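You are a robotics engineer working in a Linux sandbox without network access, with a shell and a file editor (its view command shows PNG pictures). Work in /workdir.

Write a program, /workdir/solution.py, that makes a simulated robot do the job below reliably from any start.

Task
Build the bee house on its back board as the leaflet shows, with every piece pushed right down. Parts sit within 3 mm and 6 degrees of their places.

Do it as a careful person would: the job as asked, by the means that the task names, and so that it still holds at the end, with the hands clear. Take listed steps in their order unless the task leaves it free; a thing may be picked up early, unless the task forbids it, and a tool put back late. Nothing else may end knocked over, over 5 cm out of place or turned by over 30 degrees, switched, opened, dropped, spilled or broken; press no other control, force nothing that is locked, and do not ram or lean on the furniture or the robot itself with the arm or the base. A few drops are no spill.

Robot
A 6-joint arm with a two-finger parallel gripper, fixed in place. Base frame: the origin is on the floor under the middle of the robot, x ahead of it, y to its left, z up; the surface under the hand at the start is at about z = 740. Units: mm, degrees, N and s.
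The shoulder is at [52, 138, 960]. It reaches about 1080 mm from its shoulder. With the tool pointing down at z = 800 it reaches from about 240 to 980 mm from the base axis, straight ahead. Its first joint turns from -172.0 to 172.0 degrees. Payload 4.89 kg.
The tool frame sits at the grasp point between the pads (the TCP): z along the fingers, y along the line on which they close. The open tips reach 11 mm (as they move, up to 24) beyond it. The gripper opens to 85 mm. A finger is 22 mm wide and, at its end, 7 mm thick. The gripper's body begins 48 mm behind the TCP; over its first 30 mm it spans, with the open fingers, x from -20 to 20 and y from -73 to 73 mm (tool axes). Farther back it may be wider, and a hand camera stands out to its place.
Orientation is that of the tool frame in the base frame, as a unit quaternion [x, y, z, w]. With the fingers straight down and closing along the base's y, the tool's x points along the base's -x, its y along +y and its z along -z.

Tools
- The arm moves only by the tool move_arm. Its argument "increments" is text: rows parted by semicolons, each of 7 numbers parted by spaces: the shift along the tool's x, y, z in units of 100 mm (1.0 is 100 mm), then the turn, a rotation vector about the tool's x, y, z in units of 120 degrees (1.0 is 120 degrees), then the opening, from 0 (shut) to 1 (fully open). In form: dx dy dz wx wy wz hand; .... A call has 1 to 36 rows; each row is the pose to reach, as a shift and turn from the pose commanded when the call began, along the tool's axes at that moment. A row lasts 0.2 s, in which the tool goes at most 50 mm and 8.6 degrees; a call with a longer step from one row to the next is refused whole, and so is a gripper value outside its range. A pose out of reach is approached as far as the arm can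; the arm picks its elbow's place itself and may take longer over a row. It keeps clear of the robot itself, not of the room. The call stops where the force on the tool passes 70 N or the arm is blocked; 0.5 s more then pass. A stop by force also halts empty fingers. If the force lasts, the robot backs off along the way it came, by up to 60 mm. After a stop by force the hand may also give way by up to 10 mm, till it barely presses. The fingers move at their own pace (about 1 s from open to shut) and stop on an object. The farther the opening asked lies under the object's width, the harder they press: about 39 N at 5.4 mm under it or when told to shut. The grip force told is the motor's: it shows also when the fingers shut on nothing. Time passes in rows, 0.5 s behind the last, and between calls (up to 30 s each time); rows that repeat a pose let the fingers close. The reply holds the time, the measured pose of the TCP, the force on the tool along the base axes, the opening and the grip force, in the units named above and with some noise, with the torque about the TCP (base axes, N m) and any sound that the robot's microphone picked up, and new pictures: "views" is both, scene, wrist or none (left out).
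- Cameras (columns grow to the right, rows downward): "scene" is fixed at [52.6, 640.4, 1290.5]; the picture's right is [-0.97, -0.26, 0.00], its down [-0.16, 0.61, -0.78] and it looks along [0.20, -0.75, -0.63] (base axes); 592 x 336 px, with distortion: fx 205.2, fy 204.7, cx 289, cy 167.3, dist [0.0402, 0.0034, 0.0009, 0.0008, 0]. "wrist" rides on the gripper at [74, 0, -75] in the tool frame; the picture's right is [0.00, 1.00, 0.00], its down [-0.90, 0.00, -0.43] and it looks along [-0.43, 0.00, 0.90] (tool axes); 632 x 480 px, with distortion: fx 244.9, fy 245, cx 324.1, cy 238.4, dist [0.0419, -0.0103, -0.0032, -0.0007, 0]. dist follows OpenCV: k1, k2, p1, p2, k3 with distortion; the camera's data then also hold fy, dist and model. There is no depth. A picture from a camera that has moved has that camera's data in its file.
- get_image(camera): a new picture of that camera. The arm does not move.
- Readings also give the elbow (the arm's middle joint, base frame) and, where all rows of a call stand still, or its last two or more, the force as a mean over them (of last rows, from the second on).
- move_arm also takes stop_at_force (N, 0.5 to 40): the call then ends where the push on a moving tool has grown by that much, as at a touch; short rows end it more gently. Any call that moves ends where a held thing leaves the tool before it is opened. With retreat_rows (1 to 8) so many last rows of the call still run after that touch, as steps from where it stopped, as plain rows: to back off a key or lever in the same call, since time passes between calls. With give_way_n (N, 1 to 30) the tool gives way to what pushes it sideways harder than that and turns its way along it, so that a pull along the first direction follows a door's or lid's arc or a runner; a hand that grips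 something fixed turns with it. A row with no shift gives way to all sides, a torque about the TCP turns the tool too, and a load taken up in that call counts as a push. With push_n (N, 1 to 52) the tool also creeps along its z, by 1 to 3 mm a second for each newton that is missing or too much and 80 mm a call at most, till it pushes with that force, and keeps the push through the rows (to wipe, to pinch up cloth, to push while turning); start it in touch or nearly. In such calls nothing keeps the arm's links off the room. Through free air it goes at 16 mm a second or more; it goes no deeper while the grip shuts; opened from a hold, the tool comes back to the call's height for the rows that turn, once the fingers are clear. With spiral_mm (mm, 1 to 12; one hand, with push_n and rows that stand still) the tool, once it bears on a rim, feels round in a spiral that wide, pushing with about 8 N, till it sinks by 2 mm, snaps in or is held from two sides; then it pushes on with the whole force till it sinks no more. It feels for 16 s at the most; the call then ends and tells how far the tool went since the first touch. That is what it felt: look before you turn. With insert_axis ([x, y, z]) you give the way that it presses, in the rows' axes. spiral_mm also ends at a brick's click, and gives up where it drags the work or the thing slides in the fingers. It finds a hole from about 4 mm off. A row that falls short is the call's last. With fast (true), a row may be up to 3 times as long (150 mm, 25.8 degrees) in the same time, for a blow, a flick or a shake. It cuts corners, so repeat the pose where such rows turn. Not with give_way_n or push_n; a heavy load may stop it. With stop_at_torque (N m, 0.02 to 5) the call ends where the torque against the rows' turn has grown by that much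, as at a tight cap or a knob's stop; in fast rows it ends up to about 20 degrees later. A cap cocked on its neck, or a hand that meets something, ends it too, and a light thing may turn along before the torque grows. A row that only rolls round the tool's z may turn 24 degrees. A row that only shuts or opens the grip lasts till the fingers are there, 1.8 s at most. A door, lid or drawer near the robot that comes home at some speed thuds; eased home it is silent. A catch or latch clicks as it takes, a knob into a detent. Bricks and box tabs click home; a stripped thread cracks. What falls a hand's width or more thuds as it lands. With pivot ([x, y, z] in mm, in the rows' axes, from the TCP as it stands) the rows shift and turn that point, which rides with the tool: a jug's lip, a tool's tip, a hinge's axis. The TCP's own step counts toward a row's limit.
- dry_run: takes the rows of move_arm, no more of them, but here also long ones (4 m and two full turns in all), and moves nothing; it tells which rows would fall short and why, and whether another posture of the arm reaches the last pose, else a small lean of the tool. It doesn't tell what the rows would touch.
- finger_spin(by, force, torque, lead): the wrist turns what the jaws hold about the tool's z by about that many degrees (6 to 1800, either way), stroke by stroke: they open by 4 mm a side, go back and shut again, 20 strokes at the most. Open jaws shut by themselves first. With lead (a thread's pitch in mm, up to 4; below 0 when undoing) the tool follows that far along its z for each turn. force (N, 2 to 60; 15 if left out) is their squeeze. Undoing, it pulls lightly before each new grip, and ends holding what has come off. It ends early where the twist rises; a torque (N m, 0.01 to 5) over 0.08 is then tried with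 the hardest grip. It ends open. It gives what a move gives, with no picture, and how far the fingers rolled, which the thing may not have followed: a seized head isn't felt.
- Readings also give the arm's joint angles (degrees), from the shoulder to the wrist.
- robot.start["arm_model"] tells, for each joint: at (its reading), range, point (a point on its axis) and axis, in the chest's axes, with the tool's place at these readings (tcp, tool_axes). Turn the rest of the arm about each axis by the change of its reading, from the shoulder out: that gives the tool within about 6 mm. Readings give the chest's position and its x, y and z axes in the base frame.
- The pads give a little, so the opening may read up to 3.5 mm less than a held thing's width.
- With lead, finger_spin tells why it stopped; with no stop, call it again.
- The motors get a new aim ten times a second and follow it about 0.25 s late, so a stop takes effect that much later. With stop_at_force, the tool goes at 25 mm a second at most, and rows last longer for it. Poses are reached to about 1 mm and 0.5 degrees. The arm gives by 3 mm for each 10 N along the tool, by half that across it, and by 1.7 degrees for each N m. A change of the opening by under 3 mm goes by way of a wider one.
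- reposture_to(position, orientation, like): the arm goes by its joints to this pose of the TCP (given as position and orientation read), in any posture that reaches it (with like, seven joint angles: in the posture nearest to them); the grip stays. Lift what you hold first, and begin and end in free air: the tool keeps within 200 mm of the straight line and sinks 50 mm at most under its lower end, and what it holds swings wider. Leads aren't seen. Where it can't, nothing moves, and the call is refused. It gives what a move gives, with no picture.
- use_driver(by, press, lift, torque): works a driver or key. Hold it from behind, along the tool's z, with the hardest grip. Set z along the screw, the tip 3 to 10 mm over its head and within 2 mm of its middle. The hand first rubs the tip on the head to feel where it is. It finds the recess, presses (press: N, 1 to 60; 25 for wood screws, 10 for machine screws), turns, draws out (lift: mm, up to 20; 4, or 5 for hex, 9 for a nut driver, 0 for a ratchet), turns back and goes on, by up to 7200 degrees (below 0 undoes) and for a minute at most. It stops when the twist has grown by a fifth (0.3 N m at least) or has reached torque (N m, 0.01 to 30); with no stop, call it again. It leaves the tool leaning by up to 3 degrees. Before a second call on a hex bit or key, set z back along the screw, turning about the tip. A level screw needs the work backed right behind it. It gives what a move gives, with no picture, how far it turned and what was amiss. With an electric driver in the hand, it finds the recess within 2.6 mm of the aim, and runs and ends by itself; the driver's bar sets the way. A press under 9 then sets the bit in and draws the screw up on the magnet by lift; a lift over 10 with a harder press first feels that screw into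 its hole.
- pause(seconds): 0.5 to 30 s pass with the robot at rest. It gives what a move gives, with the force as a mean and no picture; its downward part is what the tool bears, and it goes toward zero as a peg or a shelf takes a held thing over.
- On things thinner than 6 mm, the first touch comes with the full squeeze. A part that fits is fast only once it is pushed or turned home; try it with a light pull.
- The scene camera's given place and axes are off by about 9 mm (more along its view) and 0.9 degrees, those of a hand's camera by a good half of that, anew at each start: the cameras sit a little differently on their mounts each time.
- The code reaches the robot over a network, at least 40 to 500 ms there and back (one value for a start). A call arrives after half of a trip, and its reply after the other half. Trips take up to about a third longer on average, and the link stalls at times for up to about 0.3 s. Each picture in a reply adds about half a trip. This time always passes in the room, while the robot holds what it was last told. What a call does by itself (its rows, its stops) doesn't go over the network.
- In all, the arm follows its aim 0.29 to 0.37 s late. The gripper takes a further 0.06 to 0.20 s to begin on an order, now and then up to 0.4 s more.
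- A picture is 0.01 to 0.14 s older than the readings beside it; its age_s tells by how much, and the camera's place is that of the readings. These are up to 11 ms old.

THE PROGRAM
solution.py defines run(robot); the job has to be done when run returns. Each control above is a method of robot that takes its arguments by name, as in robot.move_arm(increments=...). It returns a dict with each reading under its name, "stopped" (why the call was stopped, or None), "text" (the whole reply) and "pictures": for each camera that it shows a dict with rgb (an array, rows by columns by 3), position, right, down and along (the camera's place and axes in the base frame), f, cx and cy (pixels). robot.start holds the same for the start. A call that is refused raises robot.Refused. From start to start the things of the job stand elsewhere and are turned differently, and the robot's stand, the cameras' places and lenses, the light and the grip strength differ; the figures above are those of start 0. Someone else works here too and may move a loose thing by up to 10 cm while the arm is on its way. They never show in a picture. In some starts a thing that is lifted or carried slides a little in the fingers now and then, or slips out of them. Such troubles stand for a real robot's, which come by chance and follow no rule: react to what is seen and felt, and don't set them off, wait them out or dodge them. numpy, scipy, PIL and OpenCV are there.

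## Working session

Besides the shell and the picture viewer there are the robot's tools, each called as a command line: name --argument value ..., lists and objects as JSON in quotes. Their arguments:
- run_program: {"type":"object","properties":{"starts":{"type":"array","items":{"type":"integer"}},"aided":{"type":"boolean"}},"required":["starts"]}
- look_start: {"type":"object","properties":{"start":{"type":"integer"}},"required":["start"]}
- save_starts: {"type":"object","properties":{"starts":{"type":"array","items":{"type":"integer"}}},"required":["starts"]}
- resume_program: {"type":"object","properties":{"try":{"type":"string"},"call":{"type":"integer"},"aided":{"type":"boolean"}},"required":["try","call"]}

Start 0 reads:
time: 0.0
position: [536.2, 162.5, 1001.6]
orientation: [-0.001, 1.0, 0.002, -0.001]
ft_force: [-0.7, -1.0, 0.4]
ft_torque: [-0.01, -0.02, -0.04]
finger_gap: 85.1
grasp_force: 0.0
joint angles: [3.3, 2.6, 0.0, 108.5, 111.0, 89.8, 3.2]
elbow: [78.1, 6.9, 1383.4]
chest position: [0.1, 0.2, 960.0]
chest axes: [[1.0, 0.0004, 0.0], [-0.0004, 1.0, 0.0], [0.0, 0.0, 1.0]]
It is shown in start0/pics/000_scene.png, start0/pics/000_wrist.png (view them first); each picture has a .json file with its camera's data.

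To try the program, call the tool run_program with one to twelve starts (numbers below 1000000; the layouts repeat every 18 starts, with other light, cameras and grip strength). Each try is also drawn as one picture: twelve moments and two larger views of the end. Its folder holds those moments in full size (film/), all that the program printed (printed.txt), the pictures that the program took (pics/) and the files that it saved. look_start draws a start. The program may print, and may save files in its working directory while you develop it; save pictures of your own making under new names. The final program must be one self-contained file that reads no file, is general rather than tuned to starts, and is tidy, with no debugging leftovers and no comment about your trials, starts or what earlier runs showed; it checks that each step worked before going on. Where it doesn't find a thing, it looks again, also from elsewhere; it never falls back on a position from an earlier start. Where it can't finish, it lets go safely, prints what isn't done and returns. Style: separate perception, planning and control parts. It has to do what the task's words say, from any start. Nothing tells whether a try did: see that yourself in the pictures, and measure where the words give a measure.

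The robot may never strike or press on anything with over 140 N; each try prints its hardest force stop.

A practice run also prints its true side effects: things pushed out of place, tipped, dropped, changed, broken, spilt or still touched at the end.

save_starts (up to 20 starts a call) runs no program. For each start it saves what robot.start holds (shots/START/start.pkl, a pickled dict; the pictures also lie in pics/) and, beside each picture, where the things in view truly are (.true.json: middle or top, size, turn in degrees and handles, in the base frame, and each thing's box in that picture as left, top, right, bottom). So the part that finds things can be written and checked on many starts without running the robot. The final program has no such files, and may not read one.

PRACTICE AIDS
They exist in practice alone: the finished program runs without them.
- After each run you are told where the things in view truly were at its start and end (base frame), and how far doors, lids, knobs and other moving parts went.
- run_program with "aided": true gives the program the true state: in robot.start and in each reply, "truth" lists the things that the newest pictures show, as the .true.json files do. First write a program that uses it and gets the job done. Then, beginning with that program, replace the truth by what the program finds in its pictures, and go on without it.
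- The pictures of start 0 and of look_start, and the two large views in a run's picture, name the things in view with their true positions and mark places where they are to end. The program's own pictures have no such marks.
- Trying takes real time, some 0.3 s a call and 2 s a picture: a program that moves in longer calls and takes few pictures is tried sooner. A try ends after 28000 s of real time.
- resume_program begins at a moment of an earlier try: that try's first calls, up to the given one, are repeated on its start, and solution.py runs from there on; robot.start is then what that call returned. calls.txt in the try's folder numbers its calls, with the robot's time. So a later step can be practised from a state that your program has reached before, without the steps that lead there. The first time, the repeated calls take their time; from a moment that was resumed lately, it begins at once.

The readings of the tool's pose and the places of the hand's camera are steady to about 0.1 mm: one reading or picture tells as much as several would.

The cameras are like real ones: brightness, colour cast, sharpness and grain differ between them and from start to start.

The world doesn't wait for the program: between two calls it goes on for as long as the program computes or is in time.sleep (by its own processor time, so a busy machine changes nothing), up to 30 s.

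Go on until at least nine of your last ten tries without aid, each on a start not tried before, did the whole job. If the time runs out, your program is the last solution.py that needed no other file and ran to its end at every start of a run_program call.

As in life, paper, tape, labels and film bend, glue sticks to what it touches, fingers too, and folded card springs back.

```bash
cd /workdir; ls -laR . | head -50; cat start0/pics/*.json; nproc; free -g; python3 -c "import cv2,scipy,numpy;print(cv2.__version__,scipy.__version__,numpy.__version__)"
```

```text
.:
total 16
drwxr-xr-x  4 agent agent 4096 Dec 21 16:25 .
drwxr-xr-x 22 root  root  4096 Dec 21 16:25 ..
drwxr-xr-x  2 agent agent 4096 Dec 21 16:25 pics
drwxr-xr-x  3 agent agent 4096 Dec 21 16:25 start0

./pics:
total 8
drwxr-xr-x 2 agent agent 4096 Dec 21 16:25 .
drwxr-xr-x 4 agent agent 4096 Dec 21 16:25 ..

./start0:
total 12
drwxr-xr-x 3 agent agent 4096 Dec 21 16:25 .
drwxr-xr-x 4 agent agent 4096 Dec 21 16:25 ..
drwxr-xr-x 2 agent agent 4096 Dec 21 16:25 pics

./start0/pics:
total 696
drwxr-xr-x 2 agent agent   4096 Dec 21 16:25 .
drwxr-xr-x 3 agent agent   4096 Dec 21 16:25 ..
-rw-r--r-- 1 agent agent    273 Jan  1  1970 000_scene.json
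-rw-r--r-- 1 agent agent 314431 Jan  1  1970 000_scene.png
-rw-r--r-- 1 agent agent    274 Jan  1  1970 000_wrist.json
-rw-r--r-- 1 agent agent 380590 Jan  1  1970 000_wrist.png
{"position": [52.6, 640.4, 1290.5], "right": [-0.9655, -0.2605, 0.0], "down": [-0.1642, 0.6087, -0.7762], "along": [0.2022, -0.7494, -0.6304], "f": 205.2, "cx": 289.0, "cy": 167.3, "fy": 204.7, "dist": [0.0402, 0.0034, 0.0009, 0.0008, 0], "model": "radial", "age_s": 0.022}{"position": [462.5, 161.9, 1077.7], "right": [-0.0013, 1.0, 0.0043], "down": [0.9031, -0.0006, 0.4295], "along": [0.4295, 0.0044, -0.9031], "f": 244.9, "cx": 324.1, "cy": 238.4, "fy": 245.0, "dist": [0.0419, -0.0103, -0.0032, -0.0007, 0], "model": "radial", "age_s": 0.047}2
               total        used        free      shared  buff/cache   available
Mem:               3           0           3           0           0           3
Swap:              0           0           0
4.12.0 1.16.1 2.3.5
```

View /workdir/start0/pics/000_scene.png

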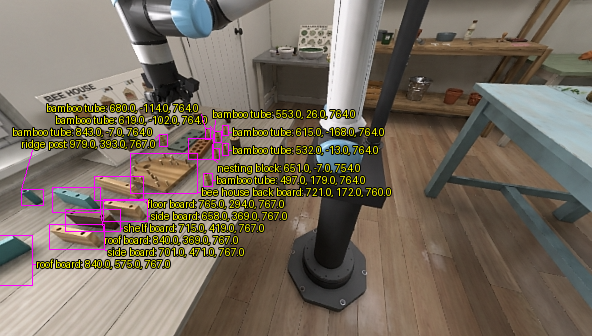

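View /workdir/start0/pics/000_wrist.png

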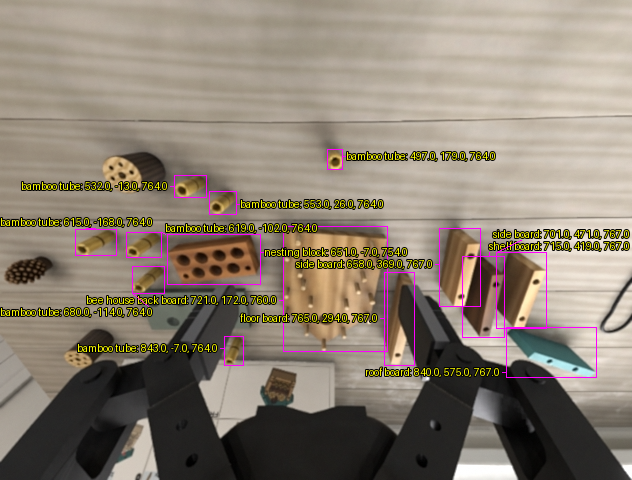

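save_starts --starts '[0,1,2,3,4,5,6,7,8,9,10,11,12,13,14,15,16,17]'

```text
shots/0: start.pkl, pics/000_scene.true.json, pics/000_wrist.true.json
shots/1: start.pkl, pics/000_scene.true.json, pics/000_wrist.true.json
shots/2: start.pkl, pics/000_scene.true.json, pics/000_wrist.true.json
shots/3: start.pkl, pics/000_scene.true.json, pics/000_wrist.true.json
shots/4: start.pkl, pics/000_scene.true.json, pics/000_wrist.true.json
shots/5: start.pkl, pics/000_scene.true.json, pics/000_wrist.true.json
shots/6: start.pkl, pics/000_scene.true.json, pics/000_wrist.true.json
shots/7: start.pkl, pics/000_scene.true.json, pics/000_wrist.true.json
shots/8: start.pkl, pics/000_scene.true.json, pics/000_wrist.true.json
shots/9: start.pkl, pics/000_scene.true.json, pics/000_wrist.true.json
shots/10: start.pkl, pics/000_scene.true.json, pics/000_wrist.true.json
shots/11: start.pkl, pics/000_scene.true.json, pics/000_wrist.true.json
shots/12: start.pkl, pics/000_scene.true.json, pics/000_wrist.true.json
shots/13: start.pkl, pics/000_scene.true.json, pics/000_wrist.true.json
shots/14: start.pkl, pics/000_scene.true.json, pics/000_wrist.true.json
shots/15: start.pkl, pics/000_scene.true.json, pics/000_wrist.true.json
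shots/16: start.pkl, pics/000_scene.true.json, pics/000_wrist.true.json
shots/17: start.pkl, pics/000_scene.true.json, pics/000_wrist.true.json
```

look_start --start 1

```text
time: 0.0
position: [486.7, -263.5, 986.1]
orientation: [0.0, 1.0, 0.0, 0.0]
ft_force: [0.1, 0.8, -0.3]
ft_torque: [0.0, -0.04, -0.01]
finger_gap: 85.3
grasp_force: 0.0
joint angles: [-47.2, 3.2, 0.0, 110.3, 113.5, 90.0, -47.2]
elbow: [79.4, -14.3, 1384.3]
chest position: [0.0, 0.1, 960.2]
chest axes: [[1.0, 0.0, 0.0], [0.0, 1.0, 0.0], [0.0, 0.0, 1.0]]
pictures: runs/002_start1/pics/000_scene.png, runs/002_start1/pics/000_wrist.png
```

```bash
cd /workdir; ls -R shots/0 runs; cat shots/0/pics/000_wrist.true.json; echo; cat shots/0/pics/000_scene.true.json; echo; python3 -c "
import pickle
s=pickle.load(open('shots/0/start.pkl','rb'))
for k,v in s.items():
    if k=='pictures':
        for c,p in v.items(): print(c,{a:(b if a!='rgb' else b.shape) for a,b in p.items()})
    else: print(k,v)
"
```

```text
runs:
002_start1

runs/002_start1:
pics

runs/002_start1/pics:
000_scene.json
000_scene.png
000_wrist.json
000_wrist.png

shots/0:
pics
start.pkl

shots/0/pics:
000_scene.json
000_scene.png
000_scene.true.json
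000_wrist.json
000_wrist.png
000_wrist.true.json
{"time_s": 0.0, "things": [{"name": "bee house back board", "centre": [721.0, 172.0, 760.0], "size": [156.0, 230.0, 40.0], "yaw": -95.0, "tilt": 0, "foot_top_z": [740.0, 780.0], "box": [283, 226, 387, 351]}, {"name": "floor board", "centre": [765.0, 294.0, 767.0], "size": [156.0, 16.0, 55.0], "yaw": 177.0, "tilt": 0, "foot_top_z": [740.0, 795.0], "box": [384, 272, 414, 365]}, {"name": "side board", "centre": [658.0, 369.0, 767.0], "size": [108.0, 16.0, 55.0], "yaw": 3.0, "tilt": 0, "foot_top_z": [740.0, 795.0], "box": [439, 228, 480, 306]}, {"name": "roof board", "centre": [840.0, 369.0, 767.0], "size": [130.0, 16.0, 55.0], "yaw": -2.0, "tilt": 0, "foot_top_z": [740.0, 795.0]}, {"name": "shelf board", "centre": [715.0, 419.0, 767.0], "size": [122.0, 16.0, 55.0], "yaw": 6.0, "tilt": 0, "foot_top_z": [740.0, 795.0], "box": [462, 256, 504, 337]}, {"name": "side board", "centre": [701.0, 471.0, 767.0], "size": [108.0, 16.0, 55.0], "yaw": 3.0, "tilt": 0, "foot_top_z": [740.0, 795.0], "box": [496, 252, 546, 328]}, {"name": "roof board", "centre": [840.0, 575.0, 767.0], "size": [130.0, 16.0, 55.0], "yaw": -111.0, "tilt": 0, "foot_top_z": [740.0, 795.0], "box": [506, 327, 596, 377]}, {"name": "ridge post", "centre": [979.0, 393.0, 767.0], "size": [16.0, 16.0, 55.0], "yaw": 152.0, "tilt": 0, "foot_top_z": [740.0, 795.0]}, {"name": "nesting block", "centre": [651.0, -7.0, 754.0], "size": [120.0, 58.0, 28.0], "yaw": -82.0, "tilt": 0, "foot_top_z": [740.0, 768.0], "box": [167, 234, 260, 284]}, {"name": "bamboo tube", "centre": [619.0, -102.0, 764.0], "size": [18.0, 17.0, 49.0], "yaw": -85.0, "tilt": 0, "foot_top_z": [740.0, 789.0], "box": [126, 232, 161, 257]}, {"name": "bamboo tube", "centre": [532.0, -13.0, 764.0], "size": [18.0, 17.0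, 49.0], "yaw": -142.0, "tilt": 0, "foot_top_z": [740.0, 789.0], "box": [174, 175, 206, 197]}, {"name": "bamboo tube", "centre": [615.0, -168.0, 764.0], "size": [18.0, 17.0, 49.0], "yaw": 7.0, "tilt": 0, "foot_top_z": [740.0, 789.0], "box": [75, 229, 116, 255]}, {"name": "bamboo tube", "centre": [843.0, -7.0, 764.0], "size": [18.0, 17.0, 49.0], "yaw": 101.0, "tilt": 0, "foot_top_z": [740.0, 789.0], "box": [224, 336, 243, 365]}, {"name": "bamboo tube", "centre": [497.0, 179.0, 764.0], "size": [18.0, 17.0, 49.0], "yaw": 131.0, "tilt": 0, "foot_top_z": [740.0, 789.0], "box": [327, 149, 342, 169]}, {"name": "bamboo tube", "centre": [553.0, 26.0, 764.0], "size": [18.0, 17.0, 49.0], "yaw": -164.0, "tilt": 0, "foot_top_z": [740.0, 789.0], "box": [209, 191, 236, 214]}, {"name": "bamboo tube", "centre": [680.0, -114.0, 764.0], "size": [18.0, 17.0, 49.0], "yaw": 32.0, "tilt": 0, "foot_top_z": [740.0, 789.0], "box": [132, 266, 164, 293]}]}
{"time_s": 0.0, "things": [{"name": "bee house back board", "centre": [721.0, 172.0, 760.0], "size": [156.0, 230.0, 40.0], "yaw": -95.0, "tilt": 0, "foot_top_z": [740.0, 780.0], "box": [130, 153, 197, 193]}, {"name": "floor board", "centre": [765.0, 294.0, 767.0], "size": [156.0, 16.0, 55.0], "yaw": 177.0, "tilt": 0, "foot_top_z": [740.0, 795.0], "box": [94, 176, 143, 200]}, {"name": "side board", "centre": [658.0, 369.0, 767.0], "size": [108.0, 16.0, 55.0], "yaw": 3.0, "tilt": 0, "foot_top_z": [740.0, 795.0], "box": [103, 199, 147, 221]}, {"name": "roof board", "centre": [840.0, 369.0, 767.0], "size": [130.0, 16.0, 55.0], "yaw": -2.0, "tilt": 0, "foot_top_z": [740.0, 795.0], "box": [52, 187, 100, 212]}, {"name": "shelf board", "centre": [715.0, 419.0, 767.0], "size": [122.0, 16.0, 55.0], "yaw": 6.0, "tilt": 0, "foot_top_z": [740.0, 795.0], "box":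 [65, 209, 120, 231]}, {"name": "side board", "centre": [701.0, 471.0, 767.0], "size": [108.0, 16.0, 55.0], "yaw": 3.0, "tilt": 0, "foot_top_z": [740.0, 795.0], "box": [49, 224, 104, 249]}, {"name": "roof board", "centre": [840.0, 575.0, 767.0], "size": [130.0, 16.0, 55.0], "yaw": -111.0, "tilt": 0, "foot_top_z": [740.0, 795.0], "box": [-36, 235, 32, 285]}, {"name": "ridge post", "centre": [979.0, 393.0, 767.0], "size": [16.0, 16.0, 55.0], "yaw": 152.0, "tilt": 0, "foot_top_z": [740.0, 795.0], "box": [21, 189, 43, 205]}, {"name": "nesting block", "centre": [651.0, -7.0, 754.0], "size": [120.0, 58.0, 28.0], "yaw": -82.0, "tilt": 0, "foot_top_z": [740.0, 768.0], "box": [188, 138, 213, 159]}, {"name": "bamboo tube", "centre": [619.0, -102.0, 764.0], "size": [18.0, 17.0, 49.0], "yaw": -85.0, "tilt": 0, "foot_top_z": [740.0, 789.0], "box": [214, 131, 221, 142]}, {"name": "bamboo tube", "centre": [532.0, -13.0, 764.0], "size": [18.0, 17.0, 49.0], "yaw": -142.0, "tilt": 0, "foot_top_z": [740.0, 789.0], "box": [222, 143, 228, 155]}, {"name": "bamboo tube", "centre": [615.0, -168.0, 764.0], "size": [18.0, 17.0, 49.0], "yaw": 7.0, "tilt": 0, "foot_top_z": [740.0, 789.0], "box": [222, 125, 228, 135]}, {"name": "bamboo tube", "centre": [843.0, -7.0, 764.0], "size": [18.0, 17.0, 49.0], "yaw": 101.0, "tilt": 0, "foot_top_z": [740.0, 789.0], "box": [159, 134, 167, 146]}, {"name": "bamboo tube", "centre": [497.0, 179.0, 764.0], "size": [18.0, 17.0, 49.0], "yaw": 131.0, "tilt": 0, "foot_top_z": [740.0, 789.0], "box": [203, 173, 212, 186]}, {"name": "bamboo tube", "centre": [553.0, 26.0, 764.0], "size": [18.0, 17.0, 49.0], "yaw": -164.0, "tilt": 0, "foot_top_z": [740.0, 789.0], "box": [212, 148, 219, 159]}, {"name": "bamboo tube", "centre": [680.0, -114.0, 764.0], "size": [18.0, 17.0, 49.0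], "yaw": 32.0, "tilt": 0, "foot_top_z": [740.0, 789.0], "box": [205, 128, 210, 139]}]}
stopped None
text time: 0.0
position: [536.2, 162.5, 1001.6]
orientation: [-0.001, 1.0, 0.002, -0.001]
ft_force: [-0.7, -1.0, 0.4]
ft_torque: [-0.01, -0.02, -0.04]
finger_gap: 85.1
grasp_force: 0.0
joint angles: [3.3, 2.6, 0.0, 108.5, 111.0, 89.8, 3.2]
elbow: [78.1, 6.9, 1383.4]
chest position: [0.1, 0.2, 960.0]
chest axes: [[1.0, 0.0004, 0.0], [-0.0004, 1.0, 0.0], [0.0, 0.0, 1.0]]
time 0.0
position [536.2, 162.5, 1001.6]
orientation [-0.001, 1.0, 0.002, -0.001]
ft_force [-0.7, -1.0, 0.4]
ft_torque [-0.01, -0.02, -0.04]
finger_gap 85.1
grasp_force 0.0
joint angles [3.3, 2.6, 0.0, 108.5, 111.0, 89.8, 3.2]
elbow [78.1, 6.9, 1383.4]
chest position [0.1, 0.2, 960.0]
chest axes [[1.0, 0.0004, 0.0], [-0.0004, 1.0, 0.0], [0.0, 0.0, 1.0]]
scene {'position': array([  52.6,  640.4, 1290.5]), 'right': array([-0.9655, -0.2605,  0.    ]), 'down': array([-0.1642,  0.6087, -0.7762]), 'along': array([ 0.2022, -0.7494, -0.6304]), 'f': 205.2, 'cx': 289.0, 'cy': 167.3, 'fy': 204.7, 'dist': array([0.0402, 0.0034, 0.0009, 0.0008, 0.    ]), 'model': 'radial', 'age_s': 0.022, 'rgb': (336, 592, 3)}
wrist {'position': array([ 462.5,  161.9, 1077.7]), 'right': array([-0.0013,  1.    ,  0.0043]), 'down': array([ 9.031e-01, -6.000e-04,  4.295e-01]), 'along': array([ 0.4295,  0.0044, -0.9031]), 'f': 244.9, 'cx': 324.1, 'cy': 238.4, 'fy': 245.0, 'dist': array([ 0.0419, -0.0103, -0.0032, -0.0007,  0.    ]), 'model': 'radial', 'age_s': 0.047, 'rgb': (480, 632, 3)}
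arm_model {'at': [3.27, 2.6, 0.0, 108.48, 111.03, 89.81, 3.22], 'range': [[-170.0, 170.0], [-95.0, 112.0], [0.0, 0.0], [2.0, 164.0], [-66.0, 273.0], [-170.0, 170.0], [-175.0, 175.0]], 'point': [[60.0, 0.0, 0.0], [52.1, 137.8, 0.0], [52.1, 137.8, 0.0], [78.8, 8.1, 424.6], [444.0, 29.0, 283.6], [436.8, 155.7, 283.6], [536.5, 161.8, 183.5]], 'axis': [[0.0, 0.0, 1.0], [-0.057, 0.9984, 0.0], [0.0, 0.0, 0.0], [-0.057, 0.9984, 0.0], [0.057, -0.9984, 0.0], [-0.9984, -0.057, 0.0007], [-0.0009, 0.0033, -1.0]], 'slides': [False, False, False, False, False, False, False], 'tcp': [536.4, 162.2, 41.5], 'tool_axes': [[-1.0, -0.0009, 0.0009], [-0.0009, 1.0, 0.0033], [-0.0009, 0.0033, -1.0]]}
```

View /workdir/runs/002_start1/pics/000_scene.png

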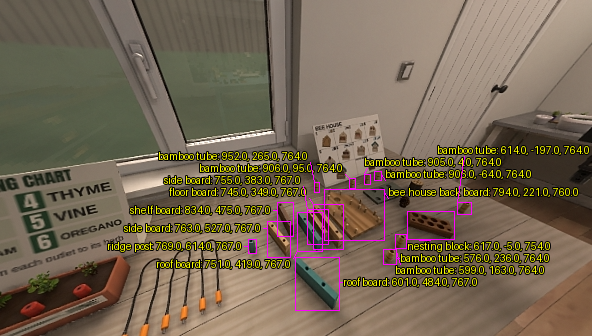

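View /workdir/runs/002_start1/pics/000_wrist.png

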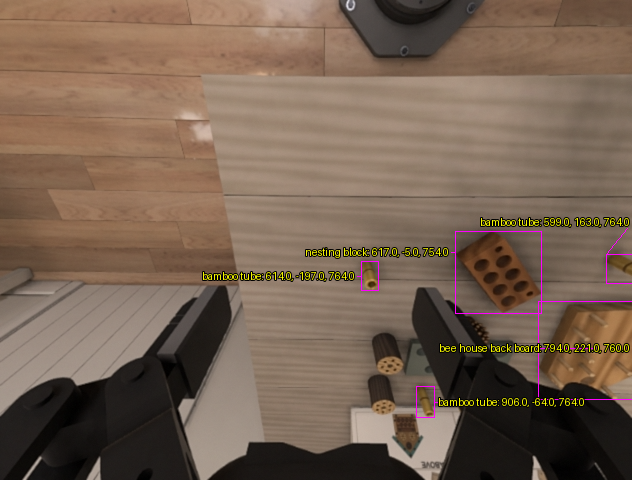

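```bash
cd /workdir; mkdir -p dev; cat > dev/mont.py <<'E'
import sys,cv2,numpy as np
def mont(files,cols,out,scale=1.0,labels=None):
    ims=[cv2.imread(f) if isinstance(f,str) else f for f in files]
    ims=[cv2.resize(i,None,fx=scale,fy=scale,interpolation=cv2.INTER_CUBIC if scale>1 else cv2.INTER_AREA) for i in ims]
    h=max(i.shape[0] for i in ims);w=max(i.shape[1] for i in ims)
    rows=(len(ims)+cols-1)//cols
    M=np.zeros((rows*h,cols*w,3),np.uint8)
    for k,i in enumerate(ims):
        i=i.copy()
        if labels: cv2.putText(i,str(labels[k]),(3,16),0,0.55,(0,255,255),2)
        M[k//cols*h:k//cols*h+i.shape[0],k%cols*w:k%cols*w+i.shape[1]]=i
    cv2.imwrite(out,M)
if __name__=='__main__':
    mont(sys.argv[4:],int(sys.argv[2]),sys.argv[1],float(sys.argv[3]),[f.split('/')[-1][:12] for f in sys.argv[4:]])
E
python3 - <<'E'
import sys; sys.path.insert(0,'dev')
from mont import *
mont([f'shots/{i}/pics/000_scene.png' for i in range(9)],3,'dev/a.png',1,list(range(9)))
mont([f'shots/{i}/pics/000_wrist.png' for i in range(9)],3,'dev/b.png',1,list(range(9)))
import pickle,json
for i in range(18):
    s=pickle.load(open(f'shots/{i}/start.pkl','rb'))
    print(i,s['position'],s['orientation'],s['chest position'],s['arm_model']['point'][1],s['pictures']['scene']['position'],s['pictures']['scene']['f'],s['pictures']['wrist']['f'],s['pictures']['wrist']['rgb'].shape, s['joint angles'])
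E
```

```text
0 [536.2, 162.5, 1001.6] [-0.001, 1.0, 0.002, -0.001] [0.1, 0.2, 960.0] [52.1, 137.8, 0.0] [  52.6  640.4 1290.5] 205.2 244.9 (480, 632, 3) [3.3, 2.6, 0.0, 108.5, 111.0, 89.8, 3.2]
1 [486.7, -263.5, 986.1] [0.0, 1.0, 0.0, 0.0] [0.0, 0.1, 960.2] [161.2, 93.8, 0.0] [ 409.8  645.8 1291.4] 176.2 244.9 (480, 632, 3) [-47.2, 3.2, 0.0, 110.3, 113.5, 90.0, -47.2]
2 [461.1, -134.3, 1027.5] [0.0, 1.0, 0.0, 0.0] [-0.1, -0.2, 960.1] [143.0, 110.3, 0.0] [ 225.7  641.8 1290.5] 218.7 244.9 (480, 632, 3) [-37.0, -10.2, 0.0, 116.3, 106.1, 90.0, -37.0]
3 [248.2, 413.2, 1078.9] [0.0, 1.0, 0.0, 0.0] [-0.0, -0.0, 960.0] [-43.1, 91.7, 0.0] [ 399.5  643.2 1287.7] 202.0 244.9 (480, 632, 3) [48.4, -7.2, 0.0, 106.1, 98.9, 90.0, 48.4]
4 [568.7, -14.9, 1076.2] [0.0, 1.0, 0.0, 0.0] [-0.0, 0.1, 960.1] [100.3, 132.0, 0.0] [ 399.7  642.9 1287.9] 176.2 244.9 (480, 632, 3) [-17.0, 0.6, 0.0, 99.2, 99.8, 90.0, -17.0]
5 [456.8, -164.6, 984.1] [-0.001, 1.0, 0.0, 0.0] [-0.1, -0.1, 959.8] [150.1, 104.6, 0.0] [ 402.   643.6 1447.6] 223.1 244.9 (480, 632, 3) [-40.7, -7.0, 0.0, 120.4, 113.4, 90.0, -40.8]
6 [431.1, -142.1, 1032.3] [-0.001, 1.0, 0.0, 0.0] [-0.0, -0.2, 960.2] [149.9, 104.7, 0.0] [ 402.7  490.4 1291.1] 227.0 244.9 (480, 632, 3) [-40.7, -14.4, 0.0, 118.8, 104.4, 90.0, -40.7]
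7 [552.7, 186.6, 1083.3] [0.0, 1.0, 0.0, 0.0] [0.2, 0.0, 959.9] [45.5, 137.2, 0.0] [ 226.6  492.7 1290.9] 216.1 244.9 (480, 632, 3) [6.0, 2.9, 0.0, 95.7, 98.7, 90.0, 6.0]
8 [402.0, 397.1, 1084.4] [0.0, 1.0, 0.0, 0.0] [0.0, 0.1, 960.1] [-18.1, 113.8, 0.0] [ 400.3 -638.3 1293.9] 222.7 244.9 (480, 632, 3) [34.5, 2.6, 0.0, 96.0, 98.5, 90.0, 34.5]
9 [541.6, 37.4, 989.5] [0.0, 1.0, 0.0, 0.0] [-0.1, -0.0, 960.1] [87.9, 135.1, 0.0] [ 227.3  644.  1290. ] 271.6 244.9 (480, 632, 3) [-11.7, 0.5, 0.0, 112.6, 113.0, 90.0, -11.7]
10 [453.7, -72.1, 992.2] [-0.002, 1.0, -0.001, 0.0] [0.0, 0.0, 960.0] [128.8, 119.6, 0.0] [ 408.5  497.9 1449.7] 176.2 244.9 (480, 632, 3) [-29.9, -12.0, 0.0, 123.2, 111.3, 90.1, -30.1]
11 [364.6, 466.1, 1028.5] [-0.001, 1.0, 0.0, 0.0] [0.0, 0.1, 959.9] [-33.9, 101.1, 0.0] [ 404.  -490.7 1290.7] 241.3 244.9 (480, 632, 3) [42.9, 8.7, 0.0, 97.6, 106.3, 90.0, 42.8]
12 [552.9, -66.1, 1085.3] [0.0, 1.0, 0.0, 0.0] [0.0, 0.0, 960.2] [114.6, 126.8, 0.0] [ 399.4  644.  1447.3] 176.2 244.9 (480, 632, 3) [-23.3, -1.2, 0.0, 99.7, 98.5, 90.0, -23.3]
13 [411.4, -228.7, 1027.3] [0.0, 1.0, 0.0, 0.0] [0.0, -0.2, 960.0] [168.3, 85.6, 0.0] [ 403.9  641.5 1290.3] 204.6 244.9 (480, 632, 3) [-51.7, -10.8, 0.0, 116.8, 106.0, 90.0, -51.7]
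14 [341.9, 335.8, 1040.5] [0.0, 1.0, 0.0, 0.0] [0.1, 0.0, 959.9] [-13.5, 116.8, 0.0] [ 403.1 -492.3 1449.3] 207.1 244.9 (480, 632, 3) [32.2, -8.4, 0.0, 112.9, 104.5, 90.0, 32.2]
15 [603.0, -94.4, 1050.6] [0.0, 1.0, 0.0, 0.0] [0.2, 0.1, 960.0] [116.0, 126.1, 0.0] [ 400.6  499.9 1285.7] 176.2 244.9 (480, 632, 3) [-24.0, 7.1, 0.0, 96.0, 103.1, 90.0, -24.0]
16 [535.6, 164.5, 1024.4] [-0.001, 1.0, 0.002, -0.001] [-0.1, -0.1, 960.1] [51.5, 137.7, 0.0] [  60.8 -498.2 1452.5] 209.4 244.9 (480, 632, 3) [3.5, 1.5, 0.0, 106.0, 107.5, 89.8, 3.5]
17 [590.0, -228.8, 1084.9] [-0.001, 1.0, 0.0, 0.0] [0.0, 0.0, 959.8] [142.6, 110.5, 0.0] [  60.2  495.5 1452.6] 274.5 244.9 (480, 632, 3) [-36.8, 9.9, 0.0, 87.7, 97.6, 90.0, -36.8]
```

View /workdir/dev/a.png

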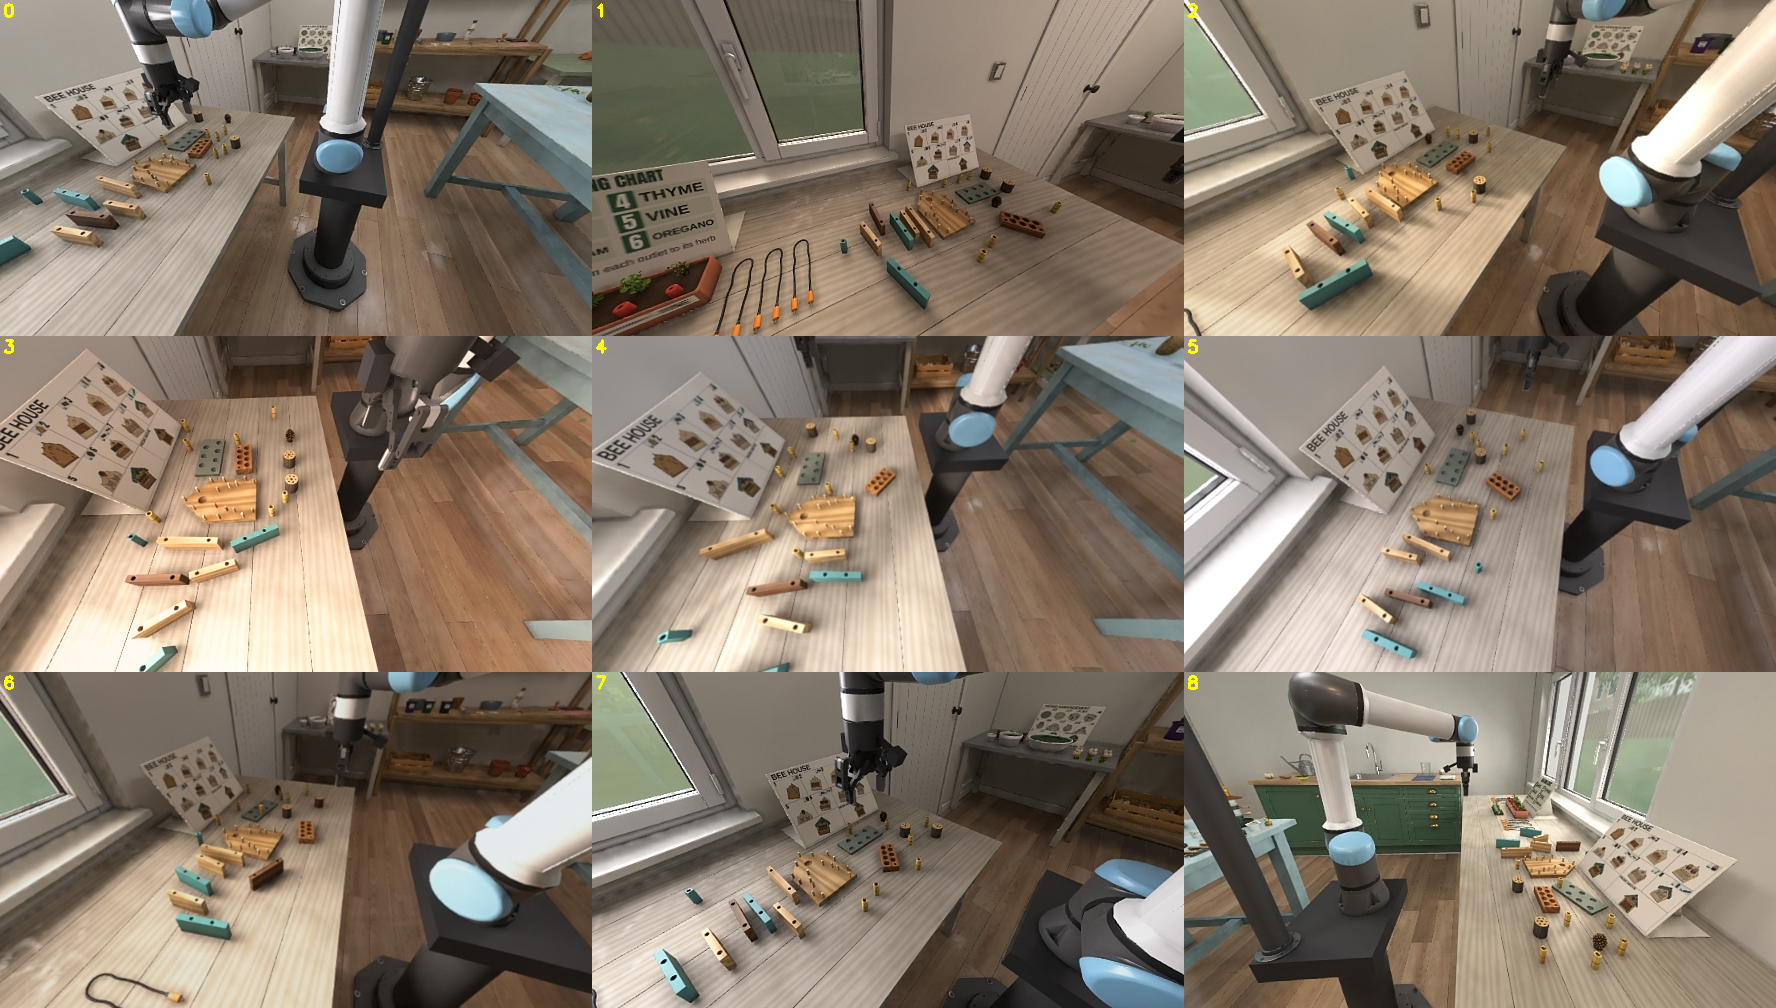

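View /workdir/dev/b.png

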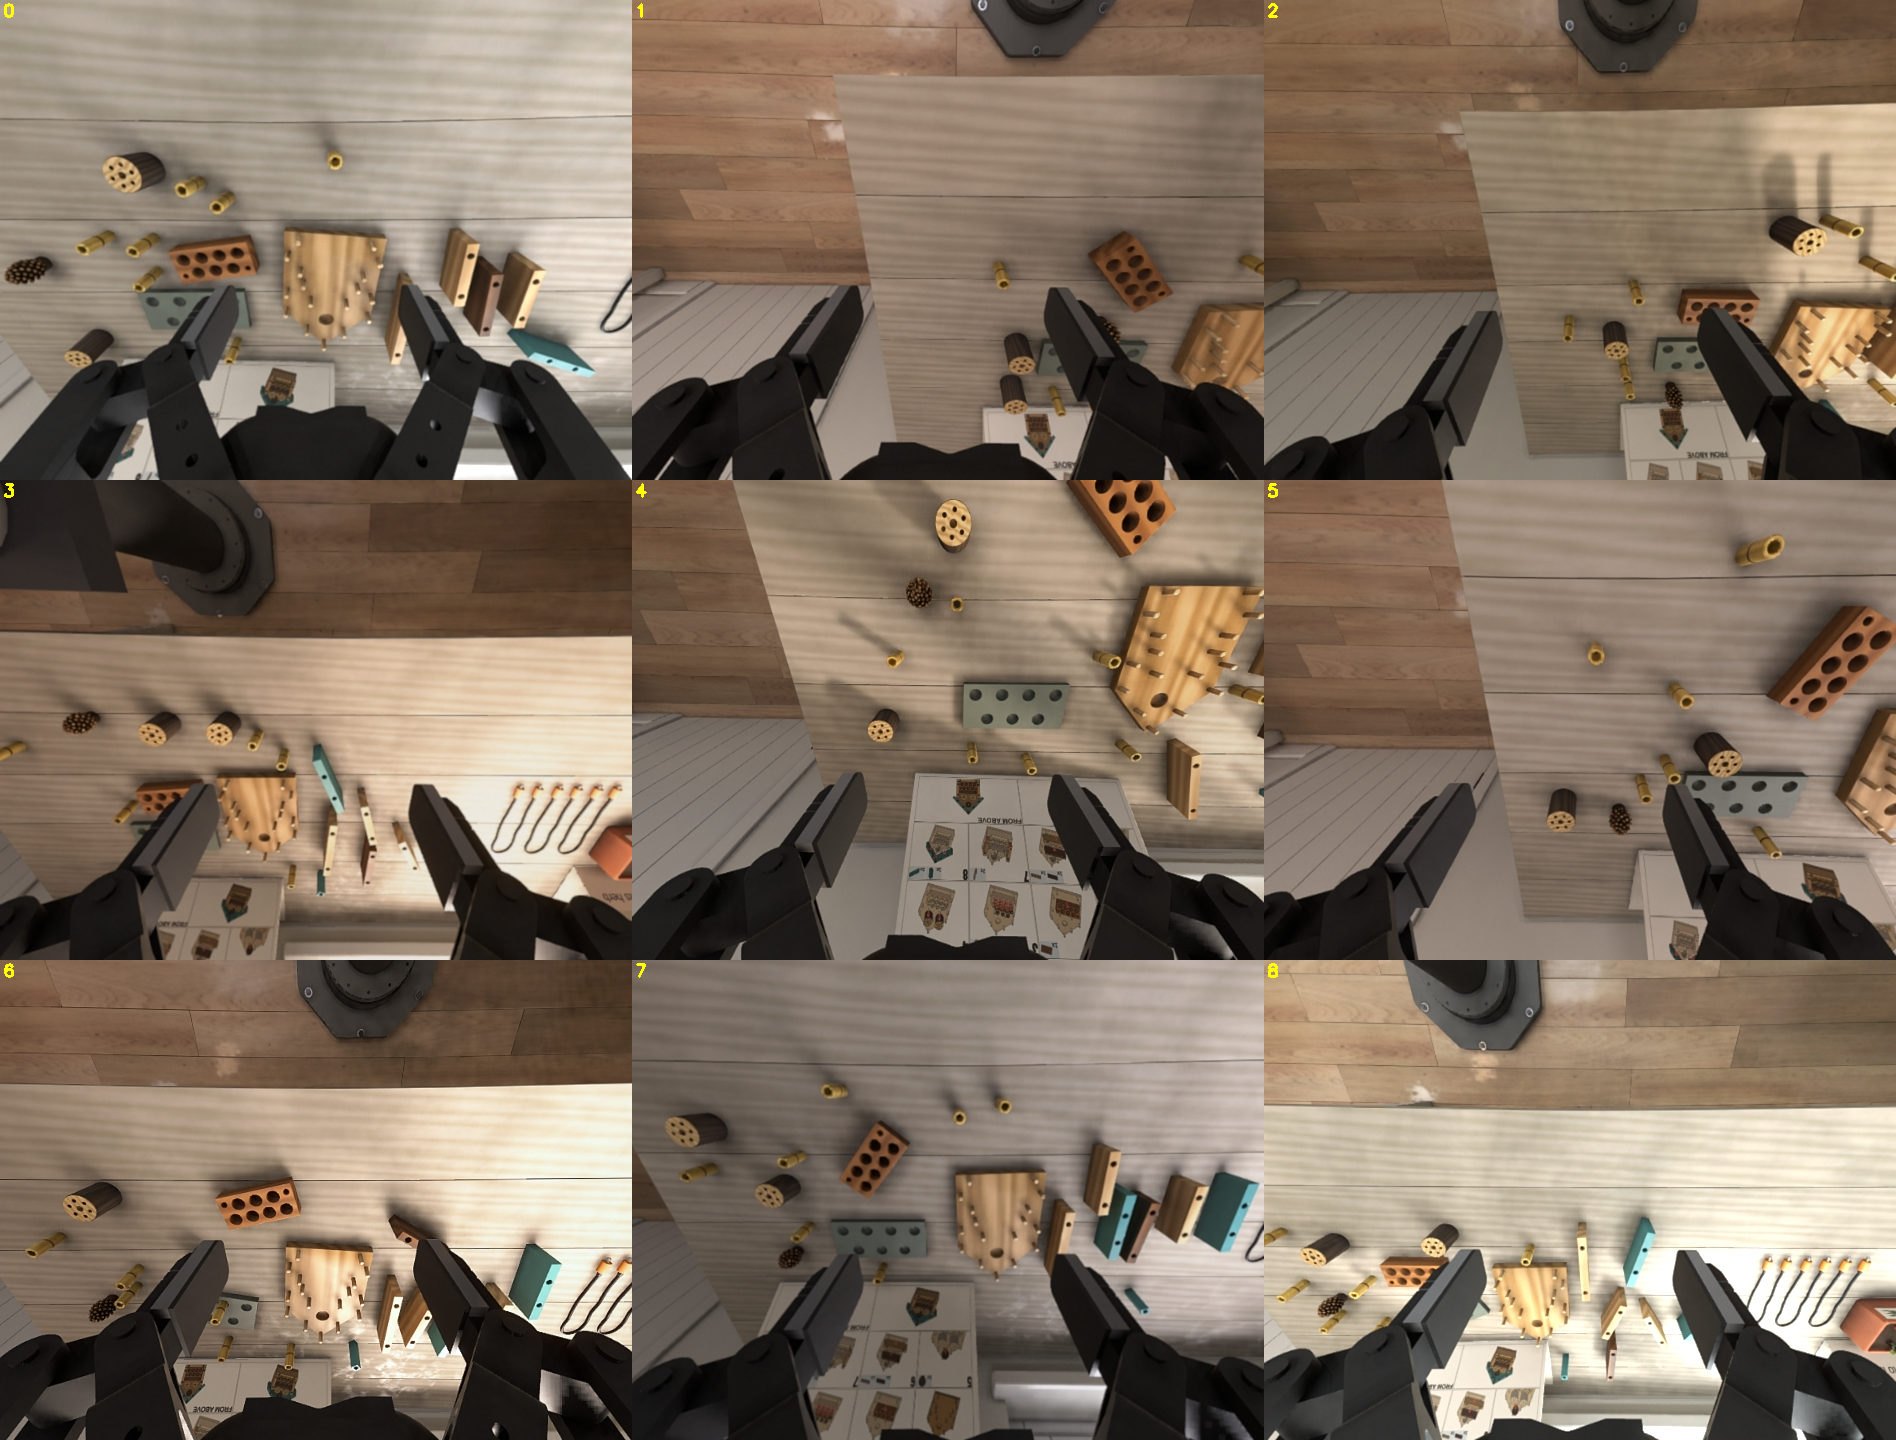

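```bash
cd /workdir; python3 - <<'E'
import pickle,json,numpy as np
from scipy.spatial.transform import Rotation as R
keys=set()
for i in range(18):
    s=pickle.load(open(f'shots/{i}/start.pkl','rb'))
    T={}
    for c in('scene','wrist'):
        for t in json.load(open(f'shots/{i}/pics/000_{c}.true.json'))['things']:
            T[(t['name'],tuple(t['centre']))]=t; keys|=set(t)
    w=s['pictures']['wrist'];Rt=R.from_quat(s['orientation']).as_matrix()
    print(i,len(T),'cam',np.round(Rt.T@(w['position']-s['position']),1),np.round(Rt.T@w['along'],3),np.round(Rt.T@w['right'],3),w['cx'],w['cy'],w['fy'],w['dist'])
    print('   ',' '.join(f"{k[0].split()[0][:4]}({k[1][0]:.0f},{k[1][1]:.0f},{t['yaw']:.0f})" for k,t in sorted(T.items())), set(t['foot_top_z'][0] for t in T.values()))
    sizes=globals().setdefault('sizes',set()); sizes|={(t['name'],tuple(t['size'])) for t in T.values()}
print(keys);print(sorted(sizes))
E
```

```text
0 16 cam [ 73.9  -0.1 -76. ] [-0.431 -0.     0.902] [-0.001  1.    -0.   ] 324.1 238.4 245.0 [ 0.0419 -0.0103 -0.0032 -0.0007  0.    ]
    bamb(497,179,131) bamb(532,-13,-142) bamb(553,26,-164) bamb(615,-168,7) bamb(619,-102,-85) bamb(680,-114,32) bamb(843,-7,101) bee(721,172,-95) floo(765,294,177) nest(651,-7,-82) ridg(979,393,152) roof(840,369,-2) roof(840,575,-111) shel(715,419,6) side(658,369,3) side(701,471,3) {740.0}
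1 16 cam [ 76.3   0.  -82.2] [-0.43   0.     0.903] [0.002 1.    0.001] 324.1 238.4 245.0 [ 0.0419 -0.0103 -0.0032 -0.0007  0.    ]
    bamb(576,236,-87) bamb(599,163,-10) bamb(614,-197,63) bamb(905,4,147) bamb(906,-64,74) bamb(906,95,133) bamb(952,265,24) bee(794,221,-86) floo(745,349,1) nest(617,-5,42) ridg(769,614,-22) roof(601,484,-158) roof(751,419,3) shel(834,475,0) side(755,383,0) side(763,527,14) {740.0}
2 16 cam [ 76.5  -0.3 -82.2] [-0.43   0.     0.903] [0.001 1.    0.   ] 324.1 238.4 245.0 [ 0.0419 -0.0103 -0.0032 -0.0007  0.    ]
    bamb(524,223,-174) bamb(597,314,-129) bamb(638,-59,-58) bamb(716,-175,122) bamb(821,-70,-157) bamb(873,-58,152) bamb(897,465,-59) bee(796,299,-93) floo(737,415,0) nest(681,87,-92) ridg(968,388,-5) roof(619,623,-110) roof(756,533,6) shel(763,579,3) side(739,656,-6) side(768,475,-7) {740.0}
3 16 cam [ 76.9  -0.3 -81.8] [-0.43   0.002  0.903] [ 0.001  1.    -0.002] 324.1 238.4 245.0 [ 0.0419 -0.0103 -0.0032 -0.0007  0.    ]
    bamb(393,296,-173) bamb(421,-145,90) bamb(435,343,48) bamb(564,15,-115) bamb(744,39,-83) bamb(777,-72,32) bamb(779,344,-81) bee(600,285,-90) floo(652,434,-4) nest(535,112,-85) ridg(798,415,-28) roof(478,430,21) roof(697,703,38) shel(710,524,-3) side(577,512,-165) side(671,607,27) {740.0}
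4 16 cam [ 77.   -0.6 -82.1] [-0.431 -0.     0.902] [0. 1. 0.] 324.1 238.4 245.0 [ 0.0419 -0.0103 -0.0032 -0.0007  0.    ]
    bamb(496,-17,111) bamb(572,214,-148) bamb(574,-113,-13) bamb(629,455,69) bamb(737,298,-176) bamb(748,13,-101) bamb(770,123,-44) bee(590,326,-91) floo(801,418,20) nest(379,182,-130) ridg(848,621,-68) roof(511,526,-4) roof(669,706,8) shel(658,544,5) side(546,469,2) side(621,620,-14) {740.0}
5 16 cam [ 77.1  -0.5 -82.2] [-0.43  -0.     0.903] [-0.001  1.    -0.   ] 324.1 238.4 245.0 [ 0.0419 -0.0103 -0.0032 -0.0007  0.    ]
    bamb(336,6,-37) bamb(431,-149,120) bamb(456,263,-81) bamb(483,-42,172) bamb(595,-39,-10) bamb(633,-73,106) bamb(744,143,-155) bee(620,317,-86) floo(621,435,-6) nest(451,132,155) ridg(452,449,45) roof(529,546,-1) roof(608,687,-3) shel(609,583,3) side(675,629,-13) side(682,483,3) {740.0}
6 16 cam [ 76.6   0.7 -81.9] [-0.432 -0.001  0.902] [0.    1.    0.001] 324.1 238.4 245.0 [ 0.0419 -0.0103 -0.0032 -0.0007  0.    ]
    bamb(609,-596,146) bamb(681,-487,42) bamb(724,-503,-156) bamb(767,-343,-103) bamb(886,-353,-99) bamb(913,-533,172) bamb(913,-216,-139) bee(744,-139,-95) floo(781,-13,-3) nest(539,-243,103) ridg(906,-73,123) roof(695,237,4) roof(807,113,-14) shel(606,28,-122) side(776,184,-4) side(790,41,-14) {744.0, 740.0}
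7 16 cam [ 77.4   0.  -81.8] [-0.43  -0.001  0.903] [0.    1.    0.001] 324.1 238.4 245.0 [ 0.0419 -0.0103 -0.0032 -0.0007  0.    ]
    bamb(490,11,-71) bamb(508,255,-158) bamb(523,191,51) bamb(591,-80,-169) bamb(615,-234,-113) bamb(730,-99,176) bamb(831,30,59) bee(733,266,-88) floo(752,379,1) nest(597,48,140) ridg(903,570,-155) roof(689,652,6) roof(708,469,2) shel(719,508,-3) side(625,427,4) side(683,575,-176) {740.0}
8 16 cam [ 77.2   0.1 -81.8] [-0.43   0.001  0.903] [-0.     1.    -0.001] 324.1 238.4 245.0 [ 0.0419 -0.0103 -0.0032 -0.0007  0.    ]
    bamb(602,-197,52) bamb(639,280,55) bamb(723,-70,-86) bamb(734,-216,-110) bamb(773,120,-64) bamb(828,-176,79) bamb(852,-82,80) bee(796,278,-89) floo(657,392,3) nest(694,43,-91) ridg(995,341,3) roof(632,498,-13) roof(800,652,-27) shel(949,458,-2) side(800,456,-20) side(831,550,29) {744.0, 740.0}
9 16 cam [ 76.6   0.4 -82. ] [-0.43   0.001  0.903] [0.003 1.    0.   ] 324.1 238.4 245.0 [ 0.0419 -0.0103 -0.0032 -0.0007  0.    ]
    bamb(483,279,159) bamb(565,79,-129) bamb(574,271,-35) bamb(716,-113,166) bamb(841,7,122) bamb(844,132,137) bamb(857,45,74) bee(736,265,-99) floo(706,399,2) nest(599,1,18) ridg(660,577,-20) roof(679,670,10) roof(698,477,8) shel(625,530,-2) side(705,433,0) side(858,538,177) {740.0}
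10 16 cam [ 77.   -0.5 -82.2] [-0.431  0.     0.902] [ 0.001  1.    -0.   ] 324.1 238.4 245.0 [ 0.0419 -0.0103 -0.0032 -0.0007  0.    ]
    bamb(505,-230,167) bamb(532,5,-83) bamb(534,-156,-103) bamb(598,-8,139) bamb(612,-111,-176) bamb(744,-139,-5) bamb(815,-172,48) bee(615,233,-90) floo(654,343,5) nest(430,83,-72) ridg(864,455,-17) roof(706,621,-14) roof(721,436,4) shel(491,535,128) side(615,390,3) side(710,500,158) {740.0}
11 16 cam [ 76.9  -0.2 -81.9] [-0.429 -0.     0.903] [-0.  1.  0.] 324.1 238.4 245.0 [ 0.0419 -0.0103 -0.0032 -0.0007  0.    ]
    bamb(555,-184,-153) bamb(571,-103,-68) bamb(573,94,-109) bamb(602,-45,167) bamb(736,-136,-96) bamb(748,-195,151) bamb(814,287,9) bee(659,240,-84) floo(631,377,6) nest(501,32,-3) ridg(464,264,93) roof(550,518,80) roof(666,665,126) shel(726,487,11) side(660,432,-1) side(673,552,25) {740.0}
12 16 cam [ 77.3   0.3 -82.1] [-0.43   0.     0.903] [0.002 1.    0.001] 324.1 238.4 245.0 [ 0.0419 -0.0103 -0.0032 -0.0007  0.    ]
    bamb(480,333,-56) bamb(589,141,-84) bamb(603,-24,156) bamb(609,76,-95) bamb(624,-92,152) bamb(786,187,-5) bamb(788,134,124) bee(680,300,-90) floo(601,420,-166) nest(432,130,-44) ridg(643,709,-118) roof(630,667,4) roof(633,527,4) shel(671,588,-6) side(655,627,0) side(672,476,6) {740.0}
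13 16 cam [ 77.1   0.1 -82. ] [-0.43   0.002  0.903] [ 0.001  1.    -0.001] 324.1 238.4 245.0 [ 0.0419 -0.0103 -0.0032 -0.0007  0.    ]
    bamb(518,225,-14) bamb(575,226,-122) bamb(618,-90,-93) bamb(640,306,-110) bamb(731,-3,-161) bamb(888,160,24) bamb(919,32,-20) bee(795,292,-90) floo(654,402,179) nest(699,110,-93) ridg(801,453,-148) roof(740,531,-3) roof(785,669,170) shel(586,521,-3) side(631,473,4) side(701,602,-14) {740.0}
14 16 cam [ 76.8  -0.4 -82.2] [-0.431  0.     0.902] [-0.001  1.    -0.001] 324.1 238.4 245.0 [ 0.0419 -0.0103 -0.0032 -0.0007  0.    ]
    bamb(488,152,156) bamb(533,-72,50) bamb(535,150,9) bamb(602,-38,73) bamb(670,-244,91) bamb(699,-192,-112) bamb(840,406,-111) bee(697,252,-83) floo(709,374,6) nest(643,78,-109) ridg(917,504,-105) roof(696,509,-4) roof(783,669,0) shel(827,517,-122) side(674,428,13) side(705,569,27) {740.0}
15 16 cam [ 77.3  -0.3 -82.4] [-0.43  -0.     0.903] [0. 1. 0.] 324.1 238.4 245.0 [ 0.0419 -0.0103 -0.0032 -0.0007  0.    ]
    bamb(421,-32,31) bamb(445,343,89) bamb(468,-28,84) bamb(481,-145,-58) bamb(512,-186,37) bamb(542,170,-119) bamb(758,184,-130) bee(644,318,-89) floo(624,442,7) nest(440,84,-179) ridg(714,602,22) roof(488,676,11) roof(760,547,-163) shel(506,552,20) side(583,493,6) side(626,632,-33) {740.0}
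16 16 cam [ 77.    0.7 -81.7] [-0.431  0.001  0.903] [0.002 1.    0.   ] 324.1 238.4 245.0 [ 0.0419 -0.0103 -0.0032 -0.0007  0.    ]
    bamb(456,13,33) bamb(491,94,15) bamb(514,-244,-78) bamb(573,-95,117) bamb(659,-208,-127) bamb(718,-135,139) bamb(747,60,-33) bee(649,192,-84) floo(663,315,7) nest(537,2,-95) ridg(734,431,-77) roof(621,442,-3) roof(738,558,-26) shel(617,489,4) side(481,520,-21) side(506,344,10) {740.0}
17 16 cam [ 77.1  -0.3 -82. ] [-0.43  -0.001  0.903] [-0.001  1.     0.   ] 324.1 238.4 245.0 [ 0.0419 -0.0103 -0.0032 -0.0007  0.    ]
    bamb(568,-64,-88) bamb(776,-159,-76) bamb(806,123,-91) bamb(822,-63,-158) bamb(849,-119,-173) bamb(896,198,75) bamb(905,140,5) bee(696,306,-101) floo(768,443,1) nest(669,116,-87) ridg(954,447,45) roof(656,541,6) roof(810,737,-43) shel(715,587,-1) side(607,476,-21) side(849,578,16) {744.0, 740.0}
{'foot_top_z', 'name', 'centre', 'box', 'size', 'yaw', 'tilt'}
[('bamboo tube', (18.0, 17.0, 49.0)), ('bee house back board', (156.0, 230.0, 40.0)), ('floor board', (156.0, 16.0, 55.0)), ('nesting block', (120.0, 58.0, 28.0)), ('ridge post', (16.0, 16.0, 55.0)), ('roof board', (130.0, 16.0, 55.0)), ('shelf board', (122.0, 16.0, 55.0)), ('side board', (108.0, 16.0, 55.0))]
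```

```bash
cd /workdir; cat > dev/base.py <<'E'
import pickle, json
import numpy as np
from scipy.spatial.transform import Rotation as Rot

def down(yaw, pitch=0.0):
    """tool pointing down; yaw 0 = start orientation; pitch>0 leans the fingers forward"""
    return Rot.from_euler('z', yaw, degrees=True).as_matrix() @ Rot.from_euler('y', -pitch, degrees=True).as_matrix() @ np.diag([-1., 1., -1.])

class Arm:
    def __init__(s, robot):
        s.r = robot; s.last = robot.start
        s.p = np.array(robot.start['position'], float); s.R = Rot.from_quat(robot.start['orientation']).as_matrix()
        s.open = 1.0; s.log = []
    def note(s, rep):
        s.last = rep
        s.log.append({k: v for k, v in rep.items()})
        return rep
    def meas(s):
        return np.array(s.last['position'], float), Rot.from_quat(s.last['orientation']).as_matrix()
    def go(s, p, R=None, hand=None, views='none', step=45., hold=0, **kw):
        p = np.array(p, float); R = s.R if R is None else R
        if hand is not None: s.open = hand
        while True:
            d = s.R.T @ (p - s.p); w = Rot.from_matrix(s.R.T @ R).as_rotvec()
            n = max(1, int(np.ceil(max(np.linalg.norm(d) / step, np.degrees(np.linalg.norm(w)) / 8.))))
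            m = min(n, 36 - hold)
            rows = [np.r_[d * k / n / 100, np.degrees(w) * k / n / 120, s.open] for k in range(1, m + 1)]
            if m == n: rows += [rows[-1]] * hold
            rep = s.note(s.r.move_arm(increments='; '.join(' '.join(f'{v:.5f}' for v in r) for r in rows), views=views if m == n else 'none', **kw))
            if rep['stopped']:
                print('STOP', rep['stopped']); s.p, s.R = s.meas(); return rep
            s.p = s.p + s.R @ d * m / n; s.R = s.R @ Rot.from_rotvec(w * m / n).as_matrix()
            if m == n: return rep
    def save(s):
        pickle.dump([s.r.start] + s.log, open('log.pkl', 'wb'))
E
cat dev/base.py > solution.py; cat >> solution.py <<'E'

def run(robot):
    a = Arm(robot)
    print(robot.start.keys())
    def shot(p, R):
        r = a.go(p, R, views='wrist', hold=2)
        print(np.round(p), r['text'].replace('\n', ' | '))
    shot([700, 0, 1050], down(0, 20))
    shot([800, 0, 1020], down(0, 25))
    shot([850, -80, 1000], down(0, 30))
    shot([850, 60, 1000], down(0, 30))
    shot([830, 0, 920], down(0, 25))
    shot([721, 172, 900], down(0, 0))
    shot([761, 172, 840], down(0, 0))
    shot([700, 172, 900], down(0, -25))
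    shot([680, -7, 850], down(0, 0))
    shot([760, 400, 880], down(0, 0))
    shot([880, 400, 880], down(0, 0))
    a.save()
E
```

```text
(no output)
```

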